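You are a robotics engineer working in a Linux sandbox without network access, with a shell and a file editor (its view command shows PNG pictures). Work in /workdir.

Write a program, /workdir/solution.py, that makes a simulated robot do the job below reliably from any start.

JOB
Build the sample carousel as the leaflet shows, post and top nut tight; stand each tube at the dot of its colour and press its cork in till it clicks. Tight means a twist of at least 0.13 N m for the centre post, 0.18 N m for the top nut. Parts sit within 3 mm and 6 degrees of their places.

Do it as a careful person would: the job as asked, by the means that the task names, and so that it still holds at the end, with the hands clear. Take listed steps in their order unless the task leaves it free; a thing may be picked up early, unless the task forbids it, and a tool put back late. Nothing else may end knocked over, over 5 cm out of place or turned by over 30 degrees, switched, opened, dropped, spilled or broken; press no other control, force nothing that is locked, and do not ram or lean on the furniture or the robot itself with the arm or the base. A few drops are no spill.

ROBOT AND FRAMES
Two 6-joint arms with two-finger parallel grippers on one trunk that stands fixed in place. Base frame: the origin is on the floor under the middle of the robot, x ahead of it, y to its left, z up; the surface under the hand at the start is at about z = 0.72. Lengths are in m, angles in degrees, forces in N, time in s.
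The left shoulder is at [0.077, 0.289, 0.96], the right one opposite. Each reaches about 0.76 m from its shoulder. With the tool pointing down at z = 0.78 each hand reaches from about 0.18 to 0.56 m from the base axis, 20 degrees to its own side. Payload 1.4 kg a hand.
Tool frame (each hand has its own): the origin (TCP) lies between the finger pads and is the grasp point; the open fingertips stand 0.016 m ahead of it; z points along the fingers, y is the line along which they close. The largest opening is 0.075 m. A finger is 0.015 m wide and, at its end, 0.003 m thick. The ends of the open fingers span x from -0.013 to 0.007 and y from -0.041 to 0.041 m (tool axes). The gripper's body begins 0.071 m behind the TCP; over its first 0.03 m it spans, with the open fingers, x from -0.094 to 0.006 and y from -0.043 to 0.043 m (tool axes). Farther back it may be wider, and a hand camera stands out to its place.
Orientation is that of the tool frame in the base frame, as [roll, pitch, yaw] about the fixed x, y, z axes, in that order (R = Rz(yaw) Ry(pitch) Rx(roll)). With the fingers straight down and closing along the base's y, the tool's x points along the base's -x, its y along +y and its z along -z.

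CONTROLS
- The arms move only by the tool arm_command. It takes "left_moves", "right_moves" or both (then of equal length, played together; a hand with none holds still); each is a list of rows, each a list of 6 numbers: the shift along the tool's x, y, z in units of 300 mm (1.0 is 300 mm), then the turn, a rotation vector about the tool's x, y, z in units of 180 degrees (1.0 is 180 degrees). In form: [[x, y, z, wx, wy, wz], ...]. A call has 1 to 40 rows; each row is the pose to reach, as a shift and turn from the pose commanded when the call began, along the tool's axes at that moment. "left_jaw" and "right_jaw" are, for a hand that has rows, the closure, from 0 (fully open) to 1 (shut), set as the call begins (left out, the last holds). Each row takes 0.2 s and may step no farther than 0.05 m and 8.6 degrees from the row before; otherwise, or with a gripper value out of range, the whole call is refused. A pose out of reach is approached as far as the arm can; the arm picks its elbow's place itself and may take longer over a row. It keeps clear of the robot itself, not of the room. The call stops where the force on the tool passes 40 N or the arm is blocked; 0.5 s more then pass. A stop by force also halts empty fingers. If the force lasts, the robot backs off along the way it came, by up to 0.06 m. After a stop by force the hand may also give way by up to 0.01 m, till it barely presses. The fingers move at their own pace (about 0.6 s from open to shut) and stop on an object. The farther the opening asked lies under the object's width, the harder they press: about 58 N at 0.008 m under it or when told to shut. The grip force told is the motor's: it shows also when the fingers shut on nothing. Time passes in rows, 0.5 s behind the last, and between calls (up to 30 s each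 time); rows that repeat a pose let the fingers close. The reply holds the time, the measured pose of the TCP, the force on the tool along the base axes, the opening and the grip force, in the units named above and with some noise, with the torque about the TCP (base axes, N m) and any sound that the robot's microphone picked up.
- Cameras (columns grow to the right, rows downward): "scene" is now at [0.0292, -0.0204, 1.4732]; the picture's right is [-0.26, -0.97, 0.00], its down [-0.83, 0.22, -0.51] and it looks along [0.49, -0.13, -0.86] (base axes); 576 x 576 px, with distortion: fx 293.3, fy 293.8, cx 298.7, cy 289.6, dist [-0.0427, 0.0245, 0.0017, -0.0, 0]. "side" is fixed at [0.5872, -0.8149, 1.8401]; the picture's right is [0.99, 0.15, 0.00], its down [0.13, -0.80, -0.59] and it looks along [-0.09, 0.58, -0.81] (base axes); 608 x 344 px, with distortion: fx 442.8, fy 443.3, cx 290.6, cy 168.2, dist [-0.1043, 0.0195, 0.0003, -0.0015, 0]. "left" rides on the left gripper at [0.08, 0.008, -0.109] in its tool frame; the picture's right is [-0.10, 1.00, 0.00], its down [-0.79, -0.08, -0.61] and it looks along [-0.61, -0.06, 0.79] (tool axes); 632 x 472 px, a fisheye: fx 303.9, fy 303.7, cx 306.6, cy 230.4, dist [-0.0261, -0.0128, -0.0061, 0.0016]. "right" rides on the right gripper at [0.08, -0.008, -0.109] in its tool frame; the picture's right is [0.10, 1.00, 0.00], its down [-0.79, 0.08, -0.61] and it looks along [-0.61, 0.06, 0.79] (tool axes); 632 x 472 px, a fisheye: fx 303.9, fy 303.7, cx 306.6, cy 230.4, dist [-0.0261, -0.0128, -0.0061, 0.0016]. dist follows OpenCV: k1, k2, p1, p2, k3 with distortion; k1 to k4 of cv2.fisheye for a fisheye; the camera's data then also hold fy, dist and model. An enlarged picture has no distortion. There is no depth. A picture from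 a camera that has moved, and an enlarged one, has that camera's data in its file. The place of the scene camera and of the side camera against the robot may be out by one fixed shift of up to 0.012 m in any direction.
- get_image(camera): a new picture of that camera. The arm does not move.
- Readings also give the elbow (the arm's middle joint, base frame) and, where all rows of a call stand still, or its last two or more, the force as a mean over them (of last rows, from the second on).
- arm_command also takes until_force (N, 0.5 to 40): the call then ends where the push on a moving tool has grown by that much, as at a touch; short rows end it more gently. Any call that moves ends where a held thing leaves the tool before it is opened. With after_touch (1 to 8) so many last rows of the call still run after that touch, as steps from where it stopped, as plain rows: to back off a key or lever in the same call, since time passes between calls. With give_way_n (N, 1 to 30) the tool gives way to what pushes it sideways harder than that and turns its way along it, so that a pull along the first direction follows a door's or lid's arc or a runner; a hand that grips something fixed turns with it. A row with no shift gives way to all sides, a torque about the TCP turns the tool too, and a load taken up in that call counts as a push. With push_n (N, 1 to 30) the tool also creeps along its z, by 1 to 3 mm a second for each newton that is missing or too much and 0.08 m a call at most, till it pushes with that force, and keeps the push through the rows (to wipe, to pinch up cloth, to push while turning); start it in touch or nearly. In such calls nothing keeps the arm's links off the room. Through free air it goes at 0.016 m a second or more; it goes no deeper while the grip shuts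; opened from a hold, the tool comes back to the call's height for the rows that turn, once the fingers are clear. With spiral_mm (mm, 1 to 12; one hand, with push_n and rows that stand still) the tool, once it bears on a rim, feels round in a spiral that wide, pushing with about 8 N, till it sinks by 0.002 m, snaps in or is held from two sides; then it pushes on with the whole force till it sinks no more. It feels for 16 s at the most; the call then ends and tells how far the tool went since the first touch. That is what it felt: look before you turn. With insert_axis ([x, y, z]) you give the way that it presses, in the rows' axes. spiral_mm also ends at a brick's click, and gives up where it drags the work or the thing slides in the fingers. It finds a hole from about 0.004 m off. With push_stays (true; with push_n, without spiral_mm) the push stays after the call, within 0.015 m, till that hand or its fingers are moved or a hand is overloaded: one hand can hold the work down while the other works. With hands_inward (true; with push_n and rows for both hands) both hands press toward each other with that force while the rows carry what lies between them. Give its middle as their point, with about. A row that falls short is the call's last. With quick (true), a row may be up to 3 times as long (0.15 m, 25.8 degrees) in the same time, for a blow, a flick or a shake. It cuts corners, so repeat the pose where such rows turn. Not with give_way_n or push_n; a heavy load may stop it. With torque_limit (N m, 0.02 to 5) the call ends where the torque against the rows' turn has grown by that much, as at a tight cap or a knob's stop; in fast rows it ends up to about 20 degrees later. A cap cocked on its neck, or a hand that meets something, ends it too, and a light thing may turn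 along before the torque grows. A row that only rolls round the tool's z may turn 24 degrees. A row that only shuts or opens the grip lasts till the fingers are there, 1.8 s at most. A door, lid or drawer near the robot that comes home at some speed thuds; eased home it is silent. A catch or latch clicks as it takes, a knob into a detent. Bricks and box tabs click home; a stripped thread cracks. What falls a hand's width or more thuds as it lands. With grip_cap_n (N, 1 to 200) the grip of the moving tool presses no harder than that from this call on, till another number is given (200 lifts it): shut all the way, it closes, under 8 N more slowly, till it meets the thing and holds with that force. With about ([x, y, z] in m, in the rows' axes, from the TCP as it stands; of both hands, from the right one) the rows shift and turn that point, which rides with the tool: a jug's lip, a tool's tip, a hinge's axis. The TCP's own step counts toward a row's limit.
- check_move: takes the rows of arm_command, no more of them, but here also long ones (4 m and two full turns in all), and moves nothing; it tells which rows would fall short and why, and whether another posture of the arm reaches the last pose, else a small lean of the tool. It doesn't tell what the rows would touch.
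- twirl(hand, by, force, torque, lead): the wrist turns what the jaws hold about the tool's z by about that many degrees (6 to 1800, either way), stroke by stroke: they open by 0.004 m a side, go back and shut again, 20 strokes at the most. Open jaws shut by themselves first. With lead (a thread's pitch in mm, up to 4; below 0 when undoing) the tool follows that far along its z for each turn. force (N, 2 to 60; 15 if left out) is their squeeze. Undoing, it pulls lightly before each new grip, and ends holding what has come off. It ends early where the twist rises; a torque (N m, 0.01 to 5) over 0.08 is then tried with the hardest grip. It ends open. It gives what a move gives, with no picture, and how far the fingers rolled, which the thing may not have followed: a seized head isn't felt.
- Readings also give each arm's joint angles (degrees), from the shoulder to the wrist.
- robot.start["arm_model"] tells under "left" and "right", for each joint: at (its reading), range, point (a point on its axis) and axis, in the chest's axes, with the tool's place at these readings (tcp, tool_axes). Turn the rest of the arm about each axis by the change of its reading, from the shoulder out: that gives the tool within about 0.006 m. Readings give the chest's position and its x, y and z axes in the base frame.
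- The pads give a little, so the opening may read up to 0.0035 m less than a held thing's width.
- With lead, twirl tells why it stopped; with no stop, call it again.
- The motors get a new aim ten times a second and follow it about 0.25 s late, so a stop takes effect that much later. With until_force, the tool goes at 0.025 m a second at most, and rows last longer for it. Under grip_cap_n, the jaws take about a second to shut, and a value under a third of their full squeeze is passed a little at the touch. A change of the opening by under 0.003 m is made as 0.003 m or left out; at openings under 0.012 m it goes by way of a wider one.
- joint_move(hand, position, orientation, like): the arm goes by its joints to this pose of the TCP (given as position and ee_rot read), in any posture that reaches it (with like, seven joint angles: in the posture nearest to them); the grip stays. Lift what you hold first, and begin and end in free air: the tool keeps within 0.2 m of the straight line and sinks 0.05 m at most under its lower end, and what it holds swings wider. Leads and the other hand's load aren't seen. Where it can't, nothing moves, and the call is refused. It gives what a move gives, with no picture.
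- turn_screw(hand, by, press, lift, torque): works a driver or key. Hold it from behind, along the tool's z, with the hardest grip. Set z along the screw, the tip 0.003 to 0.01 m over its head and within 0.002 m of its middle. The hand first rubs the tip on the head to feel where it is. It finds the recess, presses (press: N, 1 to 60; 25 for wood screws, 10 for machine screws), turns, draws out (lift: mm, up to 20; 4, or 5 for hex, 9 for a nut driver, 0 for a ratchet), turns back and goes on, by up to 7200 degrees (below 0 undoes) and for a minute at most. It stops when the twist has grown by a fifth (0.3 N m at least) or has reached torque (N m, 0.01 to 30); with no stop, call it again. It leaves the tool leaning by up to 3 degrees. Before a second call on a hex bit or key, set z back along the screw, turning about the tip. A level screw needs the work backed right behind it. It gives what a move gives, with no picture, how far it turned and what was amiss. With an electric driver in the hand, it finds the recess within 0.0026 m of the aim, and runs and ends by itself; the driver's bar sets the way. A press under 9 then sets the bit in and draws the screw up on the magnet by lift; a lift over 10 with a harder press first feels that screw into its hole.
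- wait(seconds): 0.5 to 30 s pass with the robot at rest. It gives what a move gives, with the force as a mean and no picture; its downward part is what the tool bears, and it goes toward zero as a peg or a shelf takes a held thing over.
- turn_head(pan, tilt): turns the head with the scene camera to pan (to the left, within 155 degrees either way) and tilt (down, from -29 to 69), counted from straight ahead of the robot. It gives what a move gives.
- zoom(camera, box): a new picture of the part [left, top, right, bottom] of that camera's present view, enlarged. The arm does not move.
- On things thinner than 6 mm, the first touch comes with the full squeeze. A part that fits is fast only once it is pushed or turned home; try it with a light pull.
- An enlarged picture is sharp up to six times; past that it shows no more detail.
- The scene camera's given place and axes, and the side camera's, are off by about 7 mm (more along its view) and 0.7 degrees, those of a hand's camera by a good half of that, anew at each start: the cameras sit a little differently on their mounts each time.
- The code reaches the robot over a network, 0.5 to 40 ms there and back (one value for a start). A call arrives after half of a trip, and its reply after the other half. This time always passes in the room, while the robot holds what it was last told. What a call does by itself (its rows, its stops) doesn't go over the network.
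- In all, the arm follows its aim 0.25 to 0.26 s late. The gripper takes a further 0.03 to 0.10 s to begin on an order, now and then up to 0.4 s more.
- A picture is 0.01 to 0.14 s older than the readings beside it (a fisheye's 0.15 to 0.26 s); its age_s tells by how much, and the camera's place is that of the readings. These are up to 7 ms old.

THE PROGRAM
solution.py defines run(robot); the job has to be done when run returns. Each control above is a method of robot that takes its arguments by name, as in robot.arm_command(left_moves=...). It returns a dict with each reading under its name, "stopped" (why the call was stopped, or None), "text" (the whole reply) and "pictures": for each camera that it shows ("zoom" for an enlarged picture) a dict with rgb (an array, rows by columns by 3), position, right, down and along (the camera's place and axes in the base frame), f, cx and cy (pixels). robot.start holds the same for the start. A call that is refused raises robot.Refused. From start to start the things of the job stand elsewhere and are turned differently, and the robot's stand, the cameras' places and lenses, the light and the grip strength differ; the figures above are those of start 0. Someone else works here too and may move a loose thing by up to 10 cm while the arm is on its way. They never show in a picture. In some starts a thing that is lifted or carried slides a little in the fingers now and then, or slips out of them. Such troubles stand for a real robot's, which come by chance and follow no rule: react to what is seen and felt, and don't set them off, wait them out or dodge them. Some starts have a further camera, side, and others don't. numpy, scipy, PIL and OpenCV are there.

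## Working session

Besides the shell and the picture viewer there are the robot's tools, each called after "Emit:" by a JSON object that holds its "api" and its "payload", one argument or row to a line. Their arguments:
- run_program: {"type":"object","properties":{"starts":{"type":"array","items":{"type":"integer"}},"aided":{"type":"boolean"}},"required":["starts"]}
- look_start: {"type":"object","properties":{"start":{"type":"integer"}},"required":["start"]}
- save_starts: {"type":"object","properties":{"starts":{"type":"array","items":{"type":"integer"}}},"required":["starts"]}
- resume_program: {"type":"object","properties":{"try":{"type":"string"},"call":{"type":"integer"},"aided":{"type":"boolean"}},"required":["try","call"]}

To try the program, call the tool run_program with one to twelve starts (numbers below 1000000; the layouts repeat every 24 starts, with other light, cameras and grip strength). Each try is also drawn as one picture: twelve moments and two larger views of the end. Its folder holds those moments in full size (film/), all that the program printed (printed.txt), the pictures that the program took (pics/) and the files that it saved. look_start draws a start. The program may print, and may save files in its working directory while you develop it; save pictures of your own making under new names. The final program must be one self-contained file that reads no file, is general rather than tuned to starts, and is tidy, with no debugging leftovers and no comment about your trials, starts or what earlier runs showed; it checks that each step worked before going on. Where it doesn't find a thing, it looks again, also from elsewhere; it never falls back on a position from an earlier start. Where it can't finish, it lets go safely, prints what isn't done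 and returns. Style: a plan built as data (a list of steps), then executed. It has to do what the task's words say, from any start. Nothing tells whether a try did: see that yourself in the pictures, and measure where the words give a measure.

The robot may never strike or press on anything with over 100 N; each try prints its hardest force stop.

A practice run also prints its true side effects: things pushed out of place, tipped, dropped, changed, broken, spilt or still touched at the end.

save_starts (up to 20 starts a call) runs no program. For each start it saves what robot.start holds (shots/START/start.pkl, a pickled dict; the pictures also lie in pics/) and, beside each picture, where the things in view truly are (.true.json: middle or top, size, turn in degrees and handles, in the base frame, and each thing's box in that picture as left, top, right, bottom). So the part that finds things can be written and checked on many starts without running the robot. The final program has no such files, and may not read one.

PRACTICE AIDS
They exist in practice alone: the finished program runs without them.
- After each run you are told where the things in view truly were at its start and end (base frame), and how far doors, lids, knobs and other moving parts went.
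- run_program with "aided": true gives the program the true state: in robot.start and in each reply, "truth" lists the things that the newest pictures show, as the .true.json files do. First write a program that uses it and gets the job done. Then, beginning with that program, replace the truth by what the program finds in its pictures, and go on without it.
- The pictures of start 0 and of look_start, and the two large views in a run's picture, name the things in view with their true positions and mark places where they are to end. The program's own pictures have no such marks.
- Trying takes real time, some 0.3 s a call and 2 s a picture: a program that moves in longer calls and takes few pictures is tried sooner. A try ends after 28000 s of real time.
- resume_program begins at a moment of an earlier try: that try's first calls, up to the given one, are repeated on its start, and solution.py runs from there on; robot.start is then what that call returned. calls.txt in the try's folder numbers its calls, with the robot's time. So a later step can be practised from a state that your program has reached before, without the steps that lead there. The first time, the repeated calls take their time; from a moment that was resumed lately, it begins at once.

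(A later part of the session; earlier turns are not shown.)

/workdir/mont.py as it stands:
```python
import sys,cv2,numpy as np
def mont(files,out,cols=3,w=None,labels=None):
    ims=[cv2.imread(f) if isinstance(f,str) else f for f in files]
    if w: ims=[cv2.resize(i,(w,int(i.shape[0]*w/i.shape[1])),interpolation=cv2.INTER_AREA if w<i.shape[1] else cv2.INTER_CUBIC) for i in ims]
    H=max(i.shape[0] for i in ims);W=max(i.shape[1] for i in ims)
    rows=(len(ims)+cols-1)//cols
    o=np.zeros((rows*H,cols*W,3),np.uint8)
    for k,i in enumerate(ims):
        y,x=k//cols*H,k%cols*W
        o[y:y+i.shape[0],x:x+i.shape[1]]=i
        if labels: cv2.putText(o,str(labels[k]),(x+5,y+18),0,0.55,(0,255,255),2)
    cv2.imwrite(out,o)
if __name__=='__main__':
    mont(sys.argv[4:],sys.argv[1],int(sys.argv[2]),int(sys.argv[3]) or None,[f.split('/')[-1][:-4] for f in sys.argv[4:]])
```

Emit:
{"api": "run_program", "payload": {
  "starts": [146,147,148,149,150,151,152,153,154,155,156,157]
}}

```text
start 146: the program ran to its end; ended at 1553 s after 1024 calls; force stops 0; side effects: none; picture: runs/036_start146/film.png
truly, at the start (base frame, m): carousel base middle [0.525, -0.05, 0.736], turned -90.0 degrees; tube disc middle [0.513, -0.352, 0.729], turned -100.0 degrees; mint tube middle [0.578, 0.139, 0.771], turned -88.0 degrees; chamomile tube middle [0.452, 0.197, 0.767], turned -138.0 degrees; hibiscus tube middle [0.576, 0.189, 0.771], turned -88.0 degrees; lavender tube middle [0.442, 0.308, 0.767], turned -22.0 degrees; marigold tube middle [0.538, 0.355, 0.767], turned -162.0 degrees; cornflower tube middle [0.579, 0.089, 0.771], turned -88.0 degrees; rose tube middle [0.431, 0.108, 0.767], turned 122.0 degrees; centre post middle [0.455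, -0.204, 0.731], turned 148.0 degrees; top nut middle [0.546, -0.211, 0.737], turned 136.0 degrees; cork middle [0.399, 0.237, 0.733], turned 71.0 degrees; cork middle [0.379, 0.117, 0.733], turned 90.0 degrees; cork middle [0.357, 0.034, 0.733], turned -22.0 degrees; cork middle [0.398, -0.035, 0.733], turned -74.0 degrees; cork middle [0.38, -0.093, 0.733], turned 92.0 degrees
truly, at the end (base frame, m): carousel base middle [0.54, -0.052, 0.736], turned -93.0 degrees; tube disc middle [0.539, -0.052, 0.799], turned -93.0 degrees; mint tube middle [0.488, -0.049, 0.777], turned -86.0 degrees; chamomile tube middle [0.505, -0.09, 0.777], turned -170.0 degrees; hibiscus tube middle [0.549, -0.103, 0.777], turned -113.0 degrees; lavender tube middle [0.585, -0.077, 0.777], turned -94.0 degrees; marigold tube middle [0.587, -0.032, 0.777], turned 99.0 degrees; cornflower tube middle [0.554, -0.001, 0.777], turned -80.0 degrees; rose tube middle [0.51, -0.009, 0.777], turned 100.0 degrees; centre post middle [0.54, -0.052, 0.779], turned -74.0 degrees; top nut middle [0.54, -0.052, 0.825], turned 120.0 degrees; cork middle [0.587, -0.032, 0.826], turned 34.0 degrees; cork middle [0.585, -0.077, 0.826], turned 75.0 degrees; cork middle [0.549, -0.103, 0.826], turned -52.0 degrees; cork middle [0.505, -0.09, 0.826], turned -93.0 degrees; cork middle [0.488, -0.049, 0.826], turned 91.0 degrees
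done: find the parts
done: make room around the base
done: stand the post on the base's stud
done: tighten the post
done: slide the disc onto the post
done: set the top nut on the post
done: tighten the top nut
done: stand the purple tube at its dot
done: stand the yellow tube at its dot
done: stand the pink tube at its dot
done: stand the orange tube at its dot
done: stand the red tube at its dot
done: stand the green tube at its dot
done: stand the blue tube at its dot
done: press a cork into the orange tube
done: press a cork into the blue tube
done: press a cork into the purple tube
done: press a cork into the pink tube
done: press a cork into the red tube
done: press a cork into the green tube
done: press a cork into the yellow tube

start 147: the program ran to its end; ended at 1603 s after 1046 calls; force stops 0; side effects: none; picture: runs/036_start147/film.png
truly, at the start (base frame, m): carousel base middle [0.475, 0.0, 0.736], turned -90.0 degrees; tube disc middle [0.446, -0.307, 0.729], turned -85.0 degrees; mint tube middle [0.555, 0.181, 0.767], turned -80.0 degrees; chamomile tube middle [0.405, 0.213, 0.767], turned 2.0 degrees; hibiscus tube middle [0.554, 0.249, 0.767], turned -69.0 degrees; lavender tube middle [0.457, 0.285, 0.771], turned -90.0 degrees; marigold tube middle [0.522, 0.384, 0.767], turned 128.0 degrees; cornflower tube middle [0.525, 0.125, 0.767], turned 72.0 degrees; rose tube middle [0.457, 0.185, 0.771], turned -90.0 degrees; centre post middle [0.5, -0.156, 0.731], turned -128.0 degrees; top nut middle [0.429, -0.168, 0.737], turned 13.0 degrees; cork middle [0.353, 0.269, 0.733], turned -139.0 degrees; cork middle [0.345, 0.181, 0.733], turned -176.0 degrees; cork middle [0.335, 0.125, 0.733], turned -167.0 degrees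; cork middle [0.325, 0.053, 0.733], turned 13.0 degrees; cork middle [0.341, -0.047, 0.733], turned 174.0 degrees
truly, at the end (base frame, m): carousel base middle [0.484, 0.0, 0.736], turned -93.0 degrees; tube disc middle [0.483, 0.0, 0.799], turned -41.0 degrees; mint tube middle [0.432, 0.002, 0.777], turned -112.0 degrees; chamomile tube middle [0.449, -0.04, 0.777], turned -22.0 degrees; hibiscus tube middle [0.493, -0.052, 0.777], turned -120.0 degrees; lavender tube middle [0.529, -0.025, 0.777], turned -120.0 degrees; marigold tube middle [0.531, 0.02, 0.777], turned 61.0 degrees; cornflower tube middle [0.498, 0.05, 0.777], turned 50.0 degrees; rose tube middle [0.454, 0.042, 0.777], turned -111.0 degrees; centre post middle [0.484, 0.0, 0.779], turned -62.0 degrees; top nut middle [0.484, 0.0, 0.825], turned 1.0 degrees; cork middle [0.531, 0.02, 0.826], turned -119.0 degrees; cork middle [0.493, -0.052, 0.826], turned 101.0 degrees; cork middle [0.454, 0.042, 0.826], turned -172.0 degrees; cork middle [0.432, 0.002, 0.826], turned -11.0 degrees; cork middle [0.449, -0.04, 0.826], turned 141.0 degrees
done: find the parts
done: make room around the base
done: stand the post on the base's stud
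trouble with 'tighten the post': the fingers missed the post
done: tighten the post
done: slide the disc onto the post
done: set the top nut on the post
done: tighten the top nut
done: stand the yellow tube at its dot
done: stand the purple tube at its dot
done: stand the pink tube at its dot
done: stand the orange tube at its dot
done: stand the red tube at its dot
done: stand the blue tube at its dot
done: stand the green tube at its dot
done: press a cork into the orange tube
done: press a cork into the purple tube
done: press a cork into the blue tube
done: press a cork into the red tube
trouble with 'press a cork into the pink tube': the cork is not seen where it should be
done: press a cork into the pink tube
done: press a cork into the green tube
done: press a cork into the yellow tube

start 148: the program ran to its end; ended at 2640 s after 1551 calls; force stops 0; side effects: none; picture: runs/036_start148/film.png
truly, at the start (base frame, m): carousel base middle [0.45, -0.01, 0.736], turned -135.0 degrees; tube disc middle [0.234, -0.207, 0.729], turned -141.0 degrees; mint tube middle [0.617, 0.104, 0.771], turned -135.0 degrees; chamomile tube middle [0.595, 0.161, 0.771], turned -135.0 degrees; hibiscus tube middle [0.653, 0.139, 0.771], turned -135.0 degrees; lavender tube middle [0.527, 0.215, 0.767], turned 174.0 degrees; marigold tube middle [0.738, 0.217, 0.767], turned -74.0 degrees; cornflower tube middle [0.582, 0.069, 0.771], turned -135.0 degrees; rose tube middle [0.462, 0.149, 0.767], turned 42.0 degrees; centre post middle [0.371, -0.174, 0.731], turned -86.0 degrees; top nut middle [0.299, -0.076, 0.737], turned -161.0 degrees; cork middle [0.462, 0.246, 0.733], turned 79.0 degrees; cork middle [0.424, 0.197, 0.733], turned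 61.0 degrees; cork middle [0.348, 0.081, 0.733], turned -93.0 degrees; cork middle [0.29, 0.106, 0.733], turned 165.0 degrees; cork middle [0.293, 0.015, 0.733], turned 113.0 degrees
truly, at the end (base frame, m): carousel base middle [0.442, -0.015, 0.736], turned -141.0 degrees; tube disc middle [0.442, -0.015, 0.799], turned 167.0 degrees; mint tube middle [0.41, 0.026, 0.777], turned -153.0 degrees; chamomile tube middle [0.39, -0.015, 0.777], turned -161.0 degrees; hibiscus tube middle [0.409, -0.056, 0.777], turned -158.0 degrees; lavender tube middle [0.453, -0.065, 0.777], turned 131.0 degrees; marigold tube middle [0.489, -0.037, 0.777], turned 120.0 degrees; cornflower tube middle [0.489, 0.007, 0.777], turned 180.0 degrees; rose tube middle [0.454, 0.036, 0.777], turned 33.0 degrees; centre post middle [0.442, -0.015, 0.779], turned 84.0 degrees; top nut middle [0.442, -0.015, 0.825], turned 178.0 degrees; cork middle [0.489, 0.007, 0.826], turned 51.0 degrees; cork middle [0.41, 0.026, 0.826], turned 44.0 degrees; cork middle [0.454, 0.036, 0.826], turned -88.0 degrees; cork middle [0.39, -0.015, 0.826], turned 124.0 degrees; cork middle [0.489, -0.037, 0.826], turned 102.0 degrees
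done: find the parts
done: make room around the base
done: stand the post on the base's stud
done: tighten the post
done: slide the disc onto the post
done: set the top nut on the post
done: tighten the top nut
done: stand the pink tube at its dot
done: stand the purple tube at its dot
done: stand the yellow tube at its dot
done: stand the blue tube at its dot
done: stand the green tube at its dot
done: stand the red tube at its dot
done: stand the orange tube at its dot
done: press a cork into the blue tube
trouble with 'press a cork into the orange tube': the cork is not seen where it should be
trouble with 'press a cork into the orange tube': no grip takes the cork toward its place
trouble with 'press a cork into the pink tube': the cork is not seen where it should be
trouble with 'press a cork into the pink tube': no grip takes the cork toward its place
done: press a cork into the purple tube
done: press a cork into the green tube
done: press a cork into the yellow tube
trouble with 'press a cork into the red tube': something holds the left hand back
trouble with 'press a cork into the red tube': no grip takes the cork toward its place
trouble with 'press a cork into the orange tube': no grip takes the cork toward its place
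done: press a cork into the orange tube
done: press a cork into the pink tube
trouble with 'press a cork into the red tube': the cork is not seen where it should be
trouble with 'press a cork into the red tube': no grip takes the cork toward its place
trouble with 'press a cork into the red tube': the cork is not seen where it should be
trouble with 'press a cork into the red tube': no grip takes the cork toward its place
trouble with 'press a cork into the red tube': the cork is not seen where it should be
trouble with 'press a cork into the red tube': no grip takes the cork toward its place
trouble with 'press a cork into the red tube': no grip takes the cork toward its place
trouble with 'press a cork into the red tube': no grip takes the cork toward its place
not done: press a cork into the red tube

start 149: the program ran to its end; ended at 1533 s after 1009 calls; force stops 0; side effects: none; picture: runs/036_start149/film.png
truly, at the start (base frame, m): carousel base middle [0.442, -0.159, 0.736], turned -135.0 degrees; tube disc middle [0.232, -0.363, 0.729], turned -140.0 degrees; mint tube middle [0.608, -0.014, 0.771], turned -143.0 degrees; chamomile tube middle [0.508, 0.063, 0.767], turned -178.0 degrees; hibiscus tube middle [0.648, 0.017, 0.771], turned -143.0 degrees; lavender tube middle [0.533, 0.142, 0.767], turned 51.0 degrees; marigold tube middle [0.688, 0.047, 0.771], turned -143.0 degrees; cornflower tube middle [0.62, -0.091, 0.767], turned -133.0 degrees; rose tube middle [0.554, 0.016, 0.771], turned -143.0 degrees; centre post middle [0.359, -0.292, 0.731], turned -130.0 degrees; top nut middle [0.32, -0.253, 0.737], turned -69.0 degrees; cork middle [0.412, 0.076, 0.733], turned -51.0 degrees; cork middle [0.395, -0.014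, 0.733], turned -74.0 degrees; cork middle [0.334, 0.003, 0.733], turned -37.0 degrees; cork middle [0.354, -0.049, 0.733], turned -125.0 degrees; cork middle [0.299, -0.077, 0.733], turned -162.0 degrees
truly, at the end (base frame, m): carousel base middle [0.44, -0.155, 0.736], turned -146.0 degrees; tube disc middle [0.439, -0.155, 0.799], turned -93.0 degrees; mint tube middle [0.41, -0.112, 0.777], turned -127.0 degrees; chamomile tube middle [0.388, -0.151, 0.777], turned 165.0 degrees; hibiscus tube middle [0.405, -0.193, 0.777], turned 128.0 degrees; lavender tube middle [0.448, -0.206, 0.777], turned -73.0 degrees; marigold tube middle [0.485, -0.18, 0.777], turned 31.0 degrees; cornflower tube middle [0.488, -0.135, 0.777], turned -174.0 degrees; rose tube middle [0.454, -0.105, 0.777], turned -127.0 degrees; centre post middle [0.44, -0.155, 0.779], turned 119.0 degrees; top nut middle [0.44, -0.155, 0.825], turned -69.0 degrees; cork middle [0.485, -0.18, 0.826], turned -134.0 degrees; cork middle [0.405, -0.193, 0.826], turned -116.0 degrees; cork middle [0.454, -0.105, 0.826], turned -93.0 degrees; cork middle [0.388, -0.151, 0.826], turned -154.0 degrees; cork middle [0.41, -0.112, 0.826], turned 174.0 degrees
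done: find the parts
done: make room around the base
done: stand the post on the base's stud
done: tighten the post
trouble with 'slide the disc onto the post': no grip takes the disc toward its place
done: slide the disc onto the post
done: set the top nut on the post
done: tighten the top nut
done: stand the purple tube at its dot
done: stand the yellow tube at its dot
done: stand the pink tube at its dot
done: stand the blue tube at its dot
done: stand the green tube at its dot
done: stand the red tube at its dot
done: stand the orange tube at its dot
done: press a cork into the blue tube
done: press a cork into the orange tube
done: press a cork into the pink tube
done: press a cork into the purple tube
done: press a cork into the green tube
done: press a cork into the red tube
done: press a cork into the yellow tube

start 150: the program ran to its end; ended at 1362 s after 892 calls; force stops 0; side effects: none; picture: runs/036_start150/film.png
truly, at the start (base frame, m): carousel base middle [0.425, -0.05, 0.736], turned -90.0 degrees; tube disc middle [0.425, -0.336, 0.729], turned -101.0 degrees; mint tube middle [0.488, 0.175, 0.771], turned -87.0 degrees; chamomile tube middle [0.36, 0.124, 0.767], turned -65.0 degrees; hibiscus tube middle [0.485, 0.225, 0.771], turned -87.0 degrees; lavender tube middle [0.367, 0.311, 0.767], turned -89.0 degrees; marigold tube middle [0.298, 0.297, 0.767], turned -116.0 degrees; cornflower tube middle [0.49, 0.125, 0.771], turned -87.0 degrees; rose tube middle [0.433, 0.147, 0.771], turned -87.0 degrees; centre post middle [0.475, -0.195, 0.731], turned -22.0 degrees; top nut middle [0.289, -0.119, 0.737], turned -80.0 degrees; cork middle [0.264, 0.238, 0.733], turned 136.0 degrees; cork middle [0.296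, 0.09, 0.733], turned 124.0 degrees; cork middle [0.35, 0.076, 0.733], turned -180.0 degrees; cork middle [0.282, 0.002, 0.733], turned -87.0 degrees; cork middle [0.272, -0.066, 0.733], turned -121.0 degrees
truly, at the end (base frame, m): carousel base middle [0.421, -0.048, 0.736], turned -100.0 degrees; tube disc middle [0.42, -0.048, 0.799], turned -49.0 degrees; mint tube middle [0.369, -0.038, 0.777], turned -119.0 degrees; chamomile tube middle [0.382, -0.082, 0.777], turned -81.0 degrees; hibiscus tube middle [0.424, -0.099, 0.777], turned -150.0 degrees; lavender tube middle [0.462, -0.078, 0.777], turned -178.0 degrees; marigold tube middle [0.471, -0.034, 0.777], turned -176.0 degrees; cornflower tube middle [0.441, 0.001, 0.777], turned -108.0 degrees; rose tube middle [0.395, -0.002, 0.777], turned -107.0 degrees; centre post middle [0.421, -0.048, 0.779], turned -115.0 degrees; top nut middle [0.421, -0.048, 0.825], turned -124.0 degrees; cork middle [0.471, -0.034, 0.826], turned 41.0 degrees; cork middle [0.462, -0.078, 0.826], turned 126.0 degrees; cork middle [0.382, -0.082, 0.826], turned -178.0 degrees; cork middle [0.369, -0.038, 0.826], turned -159.0 degrees; cork middle [0.424, -0.099, 0.826], turned -161.0 degrees
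done: find the parts
done: make room around the base
done: stand the post on the base's stud
done: tighten the post
done: slide the disc onto the post
done: set the top nut on the post
done: tighten the top nut
done: stand the orange tube at its dot
done: stand the purple tube at its dot
done: stand the yellow tube at its dot
done: stand the pink tube at its dot
done: stand the red tube at its dot
done: stand the green tube at its dot
done: stand the blue tube at its dot
done: press a cork into the orange tube
done: press a cork into the blue tube
done: press a cork into the purple tube
done: press a cork into the pink tube
done: press a cork into the red tube
done: press a cork into the green tube
done: press a cork into the yellow tube

start 151: the program ran to its end; ended at 1145 s after 660 calls; force stops 0; side effects: sc tube1 is still touched; picture: runs/036_start151/film.png
truly, at the start (base frame, m): carousel base middle [0.425, -0.05, 0.736], turned -90.0 degrees; tube disc middle [0.403, -0.34, 0.729], turned -76.0 degrees; mint tube middle [0.463, 0.16, 0.771], turned -90.0 degrees; chamomile tube middle [0.323, 0.224, 0.767], turned 13.0 degrees; hibiscus tube middle [0.501, 0.203, 0.767], turned 157.0 degrees; lavender tube middle [0.381, 0.345, 0.767], turned 8.0 degrees; marigold tube middle [0.439, 0.363, 0.767], turned 145.0 degrees; cornflower tube middle [0.463, 0.11, 0.771], turned -90.0 degrees; rose tube middle [0.301, 0.058, 0.767], turned 109.0 degrees; centre post middle [0.425, -0.2, 0.731], turned -62.0 degrees; top nut middle [0.365, -0.211, 0.737], turned -73.0 degrees; cork middle [0.265, 0.128, 0.733], turned 24.0 degrees; cork middle [0.349, 0.075, 0.733], turned -1.0 degrees; cork middle [0.262, 0.003, 0.733],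 turned 111.0 degrees; cork middle [0.299, -0.05, 0.733], turned -84.0 degrees; cork middle [0.251, -0.138, 0.733], turned 15.0 degrees
truly, at the end (base frame, m): carousel base middle [0.413, -0.059, 0.736], turned -95.0 degrees; tube disc middle [0.414, -0.059, 0.799], turned -40.0 degrees; mint tube middle [0.463, 0.16, 0.771], turned -90.0 degrees; chamomile tube middle [0.382, -0.097, 0.954], turned -6.0 degrees; hibiscus tube middle [0.501, 0.203, 0.767], turned 157.0 degrees; lavender tube middle [0.381, 0.345, 0.767], turned 8.0 degrees; marigold tube middle [0.439, 0.363, 0.767], turned 145.0 degrees; cornflower tube middle [0.463, 0.11, 0.771], turned -90.0 degrees; rose tube middle [0.301, 0.058, 0.767], turned 109.0 degrees; centre post middle [0.413, -0.059, 0.779], turned -126.0 degrees; top nut middle [0.413, -0.059, 0.825], turned -61.0 degrees; cork middle [0.265, 0.128, 0.733], turned 24.0 degrees; cork middle [0.349, 0.075, 0.733], turned -1.0 degrees; cork middle [0.262, 0.003, 0.733], turned 111.0 degrees; cork middle [0.299, -0.05, 0.733], turned -84.0 degrees; cork middle [0.251, -0.138, 0.733], turned 15.0 degrees
done: find the parts
done: make room around the base
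trouble with 'stand the post on the base's stud': the fingers missed the post
done: stand the post on the base's stud
done: tighten the post
done: slide the disc onto the post
done: set the top nut on the post
done: tighten the top nut
trouble with 'stand the yellow tube at its dot': the yellow tube does not go in
trouble with 'stand the yellow tube at its dot': there is no room to put the yellow tube down
trouble with 'stand the yellow tube at its dot': there is no room to put the yellow tube down
trouble with 'stand the yellow tube at its dot': there is no room to put the yellow tube down
trouble with 'stand the yellow tube at its dot': there is no room to put the yellow tube down
trouble with 'stand the yellow tube at its dot': there is no room to put the yellow tube down
trouble with 'stand the yellow tube at its dot': there is no room to put the yellow tube down
trouble with 'stand the yellow tube at its dot': there is no room to put the yellow tube down
the left hand stays where it is: there is no room to put the yellow tube down
not done: stand the green tube at its dot
not done: stand the yellow tube at its dot
not done: stand the red tube at its dot
not done: stand the purple tube at its dot
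not done: stand the orange tube at its dot
not done: stand the blue tube at its dot
not done: stand the pink tube at its dot
not done: press a cork into the green tube
not done: press a cork into the yellow tube
not done: press a cork into the red tube
not done: press a cork into the purple tube
not done: press a cork into the orange tube
not done: press a cork into the blue tube
not done: press a cork into the pink tube

start 152: the program ran to its end; ended at 1561 s after 1003 calls; force stops 0; side effects: none; picture: runs/036_start152/film.png
truly, at the start (base frame, m): carousel base middle [0.477, -0.053, 0.736], turned -135.0 degrees; tube disc middle [0.238, -0.262, 0.729], turned -143.0 degrees; mint tube middle [0.672, 0.036, 0.767], turned -145.0 degrees; chamomile tube middle [0.595, 0.191, 0.767], turned -125.0 degrees; hibiscus tube middle [0.708, 0.074, 0.767], turned -102.0 degrees; lavender tube middle [0.566, 0.236, 0.767], turned 122.0 degrees; marigold tube middle [0.738, 0.224, 0.767], turned 89.0 degrees; cornflower tube middle [0.617, 0.033, 0.771], turned -135.0 degrees; rose tube middle [0.595, 0.091, 0.771], turned -135.0 degrees; centre post middle [0.407, -0.17, 0.731], turned 98.0 degrees; top nut middle [0.314, -0.114, 0.737], turned 140.0 degrees; cork middle [0.449, 0.175, 0.733], turned 151.0 degrees; cork middle [0.509, 0.157, 0.733], turned -95.0 degrees; cork middle [0.419, 0.099, 0.733], turned -179.0 degrees; cork middle [0.355, 0.081, 0.733], turned 99.0 degrees; cork middle [0.301, 0.013, 0.733], turned 31.0 degrees
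truly, at the end (base frame, m): carousel base middle [0.484, -0.053, 0.736], turned -140.0 degrees; tube disc middle [0.483, -0.054, 0.799], turned -88.0 degrees; mint tube middle [0.45, -0.013, 0.777], turned 125.0 degrees; chamomile tube middle [0.431, -0.055, 0.777], turned -166.0 degrees; hibiscus tube middle [0.452, -0.095, 0.777], turned -157.0 degrees; lavender tube middle [0.497, -0.104, 0.777], turned 80.0 degrees; marigold tube middle [0.53, -0.074, 0.777], turned 4.0 degrees; cornflower tube middle [0.53, -0.03, 0.777], turned -172.0 degrees; rose tube middle [0.493, -0.003, 0.777], turned -158.0 degrees; centre post middle [0.484, -0.053, 0.779], turned 64.0 degrees; top nut middle [0.484, -0.053, 0.825], turned 102.0 degrees; cork middle [0.493, -0.003, 0.826], turned 133.0 degrees; cork middle [0.53, -0.074, 0.826], turned -124.0 degrees; cork middle [0.452, -0.095, 0.826], turned 121.0 degrees; cork middle [0.431, -0.055, 0.826], turned 81.0 degrees; cork middle [0.497, -0.104, 0.826], turned -14.0 degrees
done: find the parts
done: make room around the base
done: stand the post on the base's stud
done: tighten the post
done: slide the disc onto the post
done: set the top nut on the post
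done: tighten the top nut
done: stand the purple tube at its dot
done: stand the yellow tube at its dot
done: stand the pink tube at its dot
done: stand the blue tube at its dot
done: stand the green tube at its dot
done: stand the orange tube at its dot
done: stand the red tube at its dot
done: press a cork into the blue tube
done: press a cork into the pink tube
done: press a cork into the orange tube
done: press a cork into the green tube
done: press a cork into the purple tube
done: press a cork into the yellow tube
done: press a cork into the red tube

start 153: the program ran to its end; ended at 1423 s after 926 calls; force stops 0; side effects: none; picture: runs/036_start153/film.png
truly, at the start (base frame, m): carousel base middle [0.375, 0.15, 0.736], turned -90.0 degrees; tube disc middle [0.372, -0.122, 0.729], turned -94.0 degrees; mint tube middle [0.413, 0.36, 0.771], turned -90.0 degrees; chamomile tube middle [0.357, 0.385, 0.771], turned -90.0 degrees; hibiscus tube middle [0.413, 0.41, 0.771], turned -90.0 degrees; lavender tube middle [0.347, 0.513, 0.767], turned -82.0 degrees; marigold tube middle [0.288, 0.583, 0.767], turned -95.0 degrees; cornflower tube middle [0.413, 0.31, 0.771], turned -90.0 degrees; rose tube middle [0.357, 0.335, 0.771], turned -90.0 degrees; centre post middle [0.436, 0.011, 0.731], turned -139.0 degrees; top nut middle [0.336, 0.023, 0.737], turned -91.0 degrees; cork middle [0.286, 0.323, 0.733], turned 76.0 degrees; cork middle [0.297, 0.27, 0.733], turned 8.0 degrees; cork middle [0.209, 0.289, 0.733], turned -24.0 degrees; cork middle [0.241, 0.228, 0.733], turned -94.0 degrees; cork middle [0.248, 0.137, 0.733], turned -113.0 degrees
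truly, at the end (base frame, m): carousel base middle [0.369, 0.152, 0.736], turned -93.0 degrees; tube disc middle [0.369, 0.152, 0.799], turned -93.0 degrees; mint tube middle [0.317, 0.155, 0.777], turned -126.0 degrees; chamomile tube middle [0.335, 0.113, 0.777], turned -145.0 degrees; hibiscus tube middle [0.378, 0.102, 0.777], turned -165.0 degrees; lavender tube middle [0.414, 0.128, 0.777], turned -150.0 degrees; marigold tube middle [0.416, 0.173, 0.777], turned 167.0 degrees; cornflower tube middle [0.383, 0.203, 0.777], turned -113.0 degrees; rose tube middle [0.338, 0.195, 0.777], turned -140.0 degrees; centre post middle [0.369, 0.152, 0.779], turned -40.0 degrees; top nut middle [0.369, 0.152, 0.825], turned -122.0 degrees; cork middle [0.383, 0.203, 0.826], turned -3.0 degrees; cork middle [0.317, 0.155, 0.826], turned -135.0 degrees; cork middle [0.378, 0.102, 0.826], turned 28.0 degrees; cork middle [0.338, 0.195, 0.826], turned 162.0 degrees; cork middle [0.414, 0.128, 0.826], turned 169.0 degrees
done: find the parts
done: make room around the base
done: stand the post on the base's stud
done: tighten the post
done: slide the disc onto the post
done: set the top nut on the post
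done: tighten the top nut
done: stand the pink tube at its dot
done: stand the yellow tube at its dot
done: stand the blue tube at its dot
done: stand the green tube at its dot
done: stand the purple tube at its dot
done: stand the orange tube at its dot
done: stand the red tube at its dot
done: press a cork into the purple tube
done: press a cork into the orange tube
done: press a cork into the red tube
done: press a cork into the blue tube
done: press a cork into the yellow tube
done: press a cork into the pink tube
done: press a cork into the green tube

start 154: the program ran to its end; ended at 1554 s after 1006 calls; force stops 0; side effects: none; picture: runs/036_start154/film.png
truly, at the start (base frame, m): carousel base middle [0.525, -0.05, 0.736], turned -90.0 degrees; tube disc middle [0.502, -0.351, 0.729], turned -89.0 degrees; mint tube middle [0.576, 0.162, 0.771], turned -97.0 degrees; chamomile tube middle [0.523, 0.193, 0.771], turned -97.0 degrees; hibiscus tube middle [0.581, 0.212, 0.771], turned -97.0 degrees; lavender tube middle [0.454, 0.221, 0.767], turned 130.0 degrees; marigold tube middle [0.587, 0.261, 0.771], turned -97.0 degrees; cornflower tube middle [0.593, 0.075, 0.767], turned 106.0 degrees; rose tube middle [0.517, 0.144, 0.771], turned -97.0 degrees; centre post middle [0.599, -0.179, 0.758], turned -83.0 degrees; top nut middle [0.503, -0.212, 0.737], turned 140.0 degrees; cork middle [0.359, 0.152, 0.733], turned -140.0 degrees; cork middle [0.44, 0.116, 0.733], turned 6.0 degrees; cork middle [0.367, 0.063, 0.733], turned 85.0 degrees; cork middle [0.356, -0.034, 0.733], turned -78.0 degrees; cork middle [0.389, -0.136, 0.733], turned -179.0 degrees
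truly, at the end (base frame, m): carousel base middle [0.54, -0.053, 0.736], turned -99.0 degrees; tube disc middle [0.54, -0.053, 0.799], turned -48.0 degrees; mint tube middle [0.489, -0.045, 0.777], turned -117.0 degrees; chamomile tube middle [0.501, -0.088, 0.777], turned -126.0 degrees; hibiscus tube middle [0.544, -0.104, 0.777], turned -168.0 degrees; lavender tube middle [0.583, -0.082, 0.777], turned 120.0 degrees; marigold tube middle [0.589, -0.039, 0.777], turned -137.0 degrees; cornflower tube middle [0.559, -0.005, 0.777], turned 104.0 degrees; rose tube middle [0.515, -0.007, 0.777], turned -118.0 degrees; centre post middle [0.54, -0.053, 0.779], turned -62.0 degrees; top nut middle [0.54, -0.053, 0.825], turned 105.0 degrees; cork middle [0.589, -0.039, 0.826], turned -174.0 degrees; cork middle [0.544, -0.104, 0.826], turned -14.0 degrees; cork middle [0.583, -0.082, 0.826], turned 44.0 degrees; cork middle [0.489, -0.045, 0.826], turned -89.0 degrees; cork middle [0.501, -0.088, 0.826], turned -163.0 degrees
done: find the parts
done: make room around the base
done: stand the post on the base's stud
done: tighten the post
done: slide the disc onto the post
done: set the top nut on the post
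done: tighten the top nut
done: stand the purple tube at its dot
done: stand the yellow tube at its dot
done: stand the pink tube at its dot
done: stand the red tube at its dot
done: stand the orange tube at its dot
done: stand the green tube at its dot
done: stand the blue tube at its dot
done: press a cork into the orange tube
done: press a cork into the blue tube
done: press a cork into the purple tube
done: press a cork into the pink tube
done: press a cork into the red tube
done: press a cork into the green tube
done: press a cork into the yellow tube

start 155: the program ran to its end; ended at 1875 s after 1210 calls; force stops 0; side effects: none; picture: runs/036_start155/film.png
truly, at the start (base frame, m): carousel base middle [0.467, -0.135, 0.736], turned -134.0 degrees; tube disc middle [0.273, -0.301, 0.729], turned -136.0 degrees; mint tube middle [0.653, -0.002, 0.771], turned -135.0 degrees; chamomile tube middle [0.631, 0.055, 0.771], turned -135.0 degrees; hibiscus tube middle [0.728, 0.023, 0.767], turned -110.0 degrees; lavender tube middle [0.544, 0.185, 0.767], turned -77.0 degrees; marigold tube middle [0.651, 0.171, 0.767], turned -22.0 degrees; cornflower tube middle [0.617, -0.037, 0.771], turned -135.0 degrees; rose tube middle [0.572, 0.052, 0.767], turned 15.0 degrees; centre post middle [0.364, -0.224, 0.731], turned -69.0 degrees; top nut middle [0.409, 0.014, 0.737], turned 30.0 degrees; cork middle [0.598, 0.147, 0.733], turned -138.0 degrees; cork middle [0.494, 0.055, 0.733], turned -156.0 degrees; cork middle [0.429, 0.089, 0.733], turned 31.0 degrees; cork middle [0.353, -0.017, 0.733], turned 110.0 degrees; cork middle [0.279, -0.075, 0.733], turned -128.0 degrees
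truly, at the end (base frame, m): carousel base middle [0.468, -0.135, 0.736], turned -140.0 degrees; tube disc middle [0.468, -0.136, 0.799], turned -88.0 degrees; mint tube middle [0.434, -0.096, 0.777], turned 168.0 degrees; chamomile tube middle [0.416, -0.137, 0.777], turned -155.0 degrees; hibiscus tube middle [0.436, -0.178, 0.777], turned -127.0 degrees; lavender tube middle [0.481, -0.186, 0.777], turned 133.0 degrees; marigold tube middle [0.516, -0.156, 0.777], turned -152.0 degrees; cornflower tube middle [0.513, -0.112, 0.777], turned -83.0 degrees; rose tube middle [0.478, -0.084, 0.777], turned -4.0 degrees; centre post middle [0.468, -0.135, 0.779], turned 173.0 degrees; top nut middle [0.468, -0.135, 0.825], turned -66.0 degrees; cork middle [0.513, -0.112, 0.826], turned -160.0 degrees; cork middle [0.434, -0.096, 0.826], turned -172.0 degrees; cork middle [0.478, -0.084, 0.826], turned -16.0 degrees; cork middle [0.416, -0.137, 0.826], turned 109.0 degrees; cork middle [0.481, -0.186, 0.826], turned 150.0 degrees
done: find the parts
done: make room around the base
done: stand the post on the base's stud
done: tighten the post
done: slide the disc onto the post
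done: set the top nut on the post
done: tighten the top nut
trouble with 'stand the purple tube at its dot': the purple tube does not go in
done: stand the purple tube at its dot
done: stand the pink tube at its dot
done: stand the orange tube at its dot
done: stand the blue tube at its dot
done: stand the yellow tube at its dot
done: stand the green tube at its dot
done: stand the red tube at its dot
done: press a cork into the blue tube
done: press a cork into the orange tube
done: press a cork into the pink tube
done: press a cork into the purple tube
done: press a cork into the green tube
done: press a cork into the red tube
done: press a cork into the yellow tube

start 156: the program ran to its end; ended at 1483 s after 970 calls; force stops 0; side effects: none; picture: runs/036_start156/film.png
truly, at the start (base frame, m): carousel base middle [0.475, -0.048, 0.736], turned -134.0 degrees; tube disc middle [0.254, -0.249, 0.729], turned -151.0 degrees; mint tube middle [0.647, 0.035, 0.771], turned -134.0 degrees; chamomile tube middle [0.636, 0.181, 0.767], turned -19.0 degrees; hibiscus tube middle [0.682, 0.07, 0.771], turned -134.0 degrees; lavender tube middle [0.665, 0.256, 0.767], turned -120.0 degrees; marigold tube middle [0.753, 0.178, 0.767], turned 60.0 degrees; cornflower tube middle [0.612, -0.001, 0.771], turned -134.0 degrees; rose tube middle [0.59, 0.056, 0.771], turned -134.0 degrees; centre post middle [0.4, -0.195, 0.731], turned 143.0 degrees; top nut middle [0.335, -0.092, 0.737], turned -76.0 degrees; cork middle [0.508, 0.127, 0.733], turned -35.0 degrees; cork middle [0.476, 0.194, 0.733], turned 142.0 degrees; cork middle [0.426, 0.118, 0.733], turned -128.0 degrees; cork middle [0.362, 0.072, 0.733], turned 41.0 degrees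; cork middle [0.312, -0.013, 0.733], turned -76.0 degrees
truly, at the end (base frame, m): carousel base middle [0.477, -0.047, 0.736], turned -138.0 degrees; tube disc middle [0.477, -0.048, 0.799], turned 171.0 degrees; mint tube middle [0.442, -0.009, 0.777], turned 155.0 degrees; chamomile tube middle [0.426, -0.05, 0.777], turned -52.0 degrees; hibiscus tube middle [0.447, -0.09, 0.777], turned 165.0 degrees; lavender tube middle [0.492, -0.097, 0.777], turned 153.0 degrees; marigold tube middle [0.525, -0.067, 0.777], turned -14.0 degrees; cornflower tube middle [0.523, -0.022, 0.777], turned -162.0 degrees; rose tube middle [0.485, 0.004, 0.777], turned -137.0 degrees; centre post middle [0.477, -0.047, 0.779], turned 136.0 degrees; top nut middle [0.477, -0.047, 0.825], turned -107.0 degrees; cork middle [0.442, -0.009, 0.826], turned -26.0 degrees; cork middle [0.525, -0.067, 0.826], turned 118.0 degrees; cork middle [0.492, -0.097, 0.826], turned 179.0 degrees; cork middle [0.447, -0.09, 0.826], turned -15.0 degrees; cork middle [0.426, -0.05, 0.826], turned -97.0 degrees
done: find the parts
done: make room around the base
done: stand the post on the base's stud
done: tighten the post
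done: slide the disc onto the post
done: set the top nut on the post
done: tighten the top nut
done: stand the pink tube at its dot
done: stand the yellow tube at its dot
done: stand the purple tube at its dot
done: stand the blue tube at its dot
done: stand the green tube at its dot
done: stand the red tube at its dot
done: stand the orange tube at its dot
done: press a cork into the blue tube
done: press a cork into the orange tube
done: press a cork into the pink tube
done: press a cork into the green tube
done: press a cork into the purple tube
done: press a cork into the yellow tube
done: press a cork into the red tube

start 157: the program ran to its end; ended at 1527 s after 991 calls; force stops 0; side effects: none; picture: runs/036_start157/film.png
truly, at the start (base frame, m): carousel base middle [0.525, -0.05, 0.736], turned -90.0 degrees; tube disc middle [0.534, -0.309, 0.729], turned -89.0 degrees; mint tube middle [0.563, 0.16, 0.771], turned -90.0 degrees; chamomile tube middle [0.436, 0.245, 0.767], turned 25.0 degrees; hibiscus tube middle [0.563, 0.21, 0.771], turned -90.0 degrees; lavender tube middle [0.518, 0.334, 0.767], turned 92.0 degrees; marigold tube middle [0.583, 0.301, 0.767], turned 155.0 degrees; cornflower tube middle [0.541, 0.072, 0.767], turned 61.0 degrees; rose tube middle [0.436, 0.136, 0.767], turned -49.0 degrees; centre post middle [0.512, -0.179, 0.731], turned -180.0 degrees; top nut middle [0.385, -0.123, 0.737], turned -54.0 degrees; cork middle [0.33, 0.119, 0.733], turned -33.0 degrees; cork middle [0.39, 0.076, 0.733], turned 59.0 degrees; cork middle [0.359, 0.004, 0.733], turned -46.0 degrees; cork middle [0.39, -0.067, 0.733], turned 101.0 degrees; cork middle [0.338, -0.055, 0.733], turned -160.0 degrees
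truly, at the end (base frame, m): carousel base middle [0.527, -0.046, 0.736], turned -92.0 degrees; tube disc middle [0.527, -0.047, 0.799], turned -92.0 degrees; mint tube middle [0.475, -0.044, 0.777], turned -103.0 degrees; chamomile tube middle [0.493, -0.086, 0.777], turned -10.0 degrees; hibiscus tube middle [0.537, -0.097, 0.777], turned -128.0 degrees; lavender tube middle [0.572, -0.071, 0.777], turned 41.0 degrees; marigold tube middle [0.574, -0.026, 0.777], turned 70.0 degrees; cornflower tube middle [0.539, 0.004, 0.777], turned 68.0 degrees; rose tube middle [0.495, -0.004, 0.777], turned -62.0 degrees; centre post middle [0.527, -0.046, 0.779], turned -156.0 degrees; top nut middle [0.527, -0.046, 0.825], turned -69.0 degrees; cork middle [0.572, -0.071, 0.826], turned -31.0 degrees; cork middle [0.495, -0.004, 0.826], turned 47.0 degrees; cork middle [0.475, -0.044, 0.826], turned -57.0 degrees; cork middle [0.493, -0.086, 0.826], turned 68.0 degrees; cork middle [0.537, -0.097, 0.826], turned -177.0 degrees
done: find the parts
done: make room around the base
done: stand the post on the base's stud
done: tighten the post
trouble with 'slide the disc onto the post': the fingers missed the disc
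done: slide the disc onto the post
done: set the top nut on the post
done: tighten the top nut
done: stand the yellow tube at its dot
done: stand the pink tube at its dot
done: stand the purple tube at its dot
done: stand the red tube at its dot
done: stand the green tube at its dot
done: stand the orange tube at its dot
done: stand the blue tube at its dot
done: press a cork into the orange tube
done: press a cork into the purple tube
done: press a cork into the blue tube
done: press a cork into the red tube
done: press a cork into the pink tube
done: press a cork into the green tube
done: press a cork into the yellow tube
```

```bash
cd /workdir; ls runs/036_start148/film; ls runs/036_start148/pics | grep png | awk -F_ '$1>780' | sort -n | tr '\n' ' ' | sed 's/.png//g'
```

```text
00_0s.png
01_48s.png
02_96s.png
03_226s.png
04_353s.png
05_549s.png
06_891s.png
07_1099s.png
08_1417s.png
09_1758s.png
10_2168s.png
11_2640s.png
783_zoom 796_zoom 797_zoom 805_left 808_left 811_left 816_right 819_right 822_right 825_zoom 831_zoom 839_left 842_left 845_left 848_left 852_left 857_right 860_right 863_right 866_right 869_right 872_zoom 878_zoom 881_zoom 882_zoom 891_left 894_left 897_left 900_left 903_left 908_right 911_right 914_right 917_zoom 923_zoom 924_zoom 932_left 935_left 938_left 943_right 946_right 949_right 952_zoom 956_zoom 961_zoom 968_zoom 972_zoom 980_zoom 986_zoom 990_zoom 991_zoom 997_zoom 1011_zoom 1014_zoom 1023_zoom 1027_zoom 1028_zoom 1034_zoom 1044_zoom 1049_zoom 1055_zoom 1059_zoom 1060_zoom 1069_zoom 1083_zoom 1084_zoom 1088_zoom 1098_left 1101_left 1104_left 1107_left 1110_left 1115_right 1118_right 1121_right 1124_right 1127_right 1130_zoom 1136_zoom 1144_left 1147_left 1150_left 1153_left 1156_left 1161_right 1164_right 1167_right 1170_zoom 1175_zoom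 1176_zoom 1181_zoom 1182_zoom 1191_left 1194_left 1197_left 1202_right 1205_right 1208_right 1211_zoom 1216_zoom 1219_zoom 1226_zoom 1230_zoom 1231_zoom 1244_zoom 1255_zoom 1258_zoom 1264_zoom 1268_zoom 1269_zoom 1275_zoom 1287_zoom 1288_zoom 1293_zoom 1294_zoom 1297_zoom 1298_zoom 1306_left 1309_left 1312_left 1315_left 1318_left 1323_right 1326_right 1329_right 1333_right 1336_right 1339_zoom 1344_zoom 1352_left 1355_left 1358_left 1361_left 1364_left 1369_right 1372_right 1375_right 1378_zoom 1382_zoom 1383_zoom 1388_zoom 1389_zoom 1392_zoom 1393_zoom 1401_left 1404_left 1407_left 1412_right 1415_right 1418_right 1421_zoom 1426_zoom 1427_zoom 1433_zoom 1434_zoom 1439_zoom 1440_zoom 1449_left 1452_left 1455_left 1458_left 1461_left 1466_right 1469_right 1472_right 1475_right 1478_right 1481_zoom 1486_zoom 1489_zoom 1490_zoom 1499_left 1502_left 1505_left 1508_left 1511_left 1516_right 1519_right 1522_right 1525_zoom 1528_zoom 1529_zoom 1534_zoom 1542_left 1545_left 1548_left 1553_right 1556_right 1559_right 1562_zoom 1568_zoom 1569_zoom 1577_left 1580_left 1583_left 1586_left 1589_left 1594_right 1597_right 1600_right 1603_right 1606_right 1609_zoom 1614_zoom 
```

View /workdir/runs/036_start148/film.png

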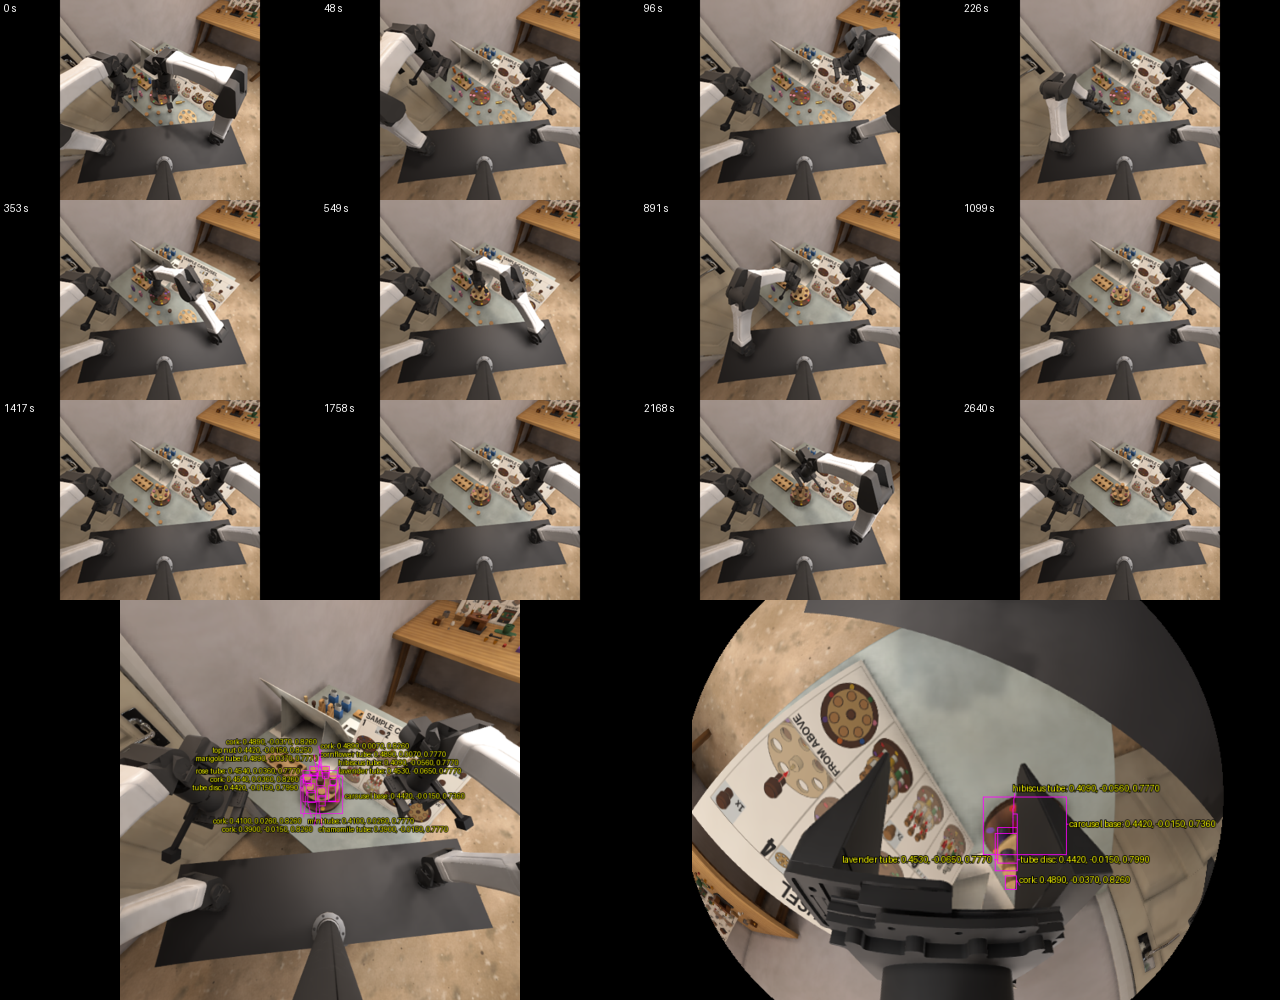

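```bash
cd /workdir; P=runs/036_start148/pics; ls $P | grep png | awk -F_ '$1>730 && $1<800' | sort -n | tr '\n' ' '; python3 mont.py m.png 4 400 $P/{783_zoom,796_zoom,797_zoom,805_left,808_left,811_left,1577_left,1580_left,1583_left,1586_left,1589_left,1603_right}.png
```

```text
736_zoom.png 742_zoom.png 746_zoom.png 747_zoom.png 755_zoom.png 760_zoom.png 765_zoom.png 771_zoom.png 775_zoom.png 776_zoom.png 783_zoom.png 796_zoom.png 797_zoom.png 
```

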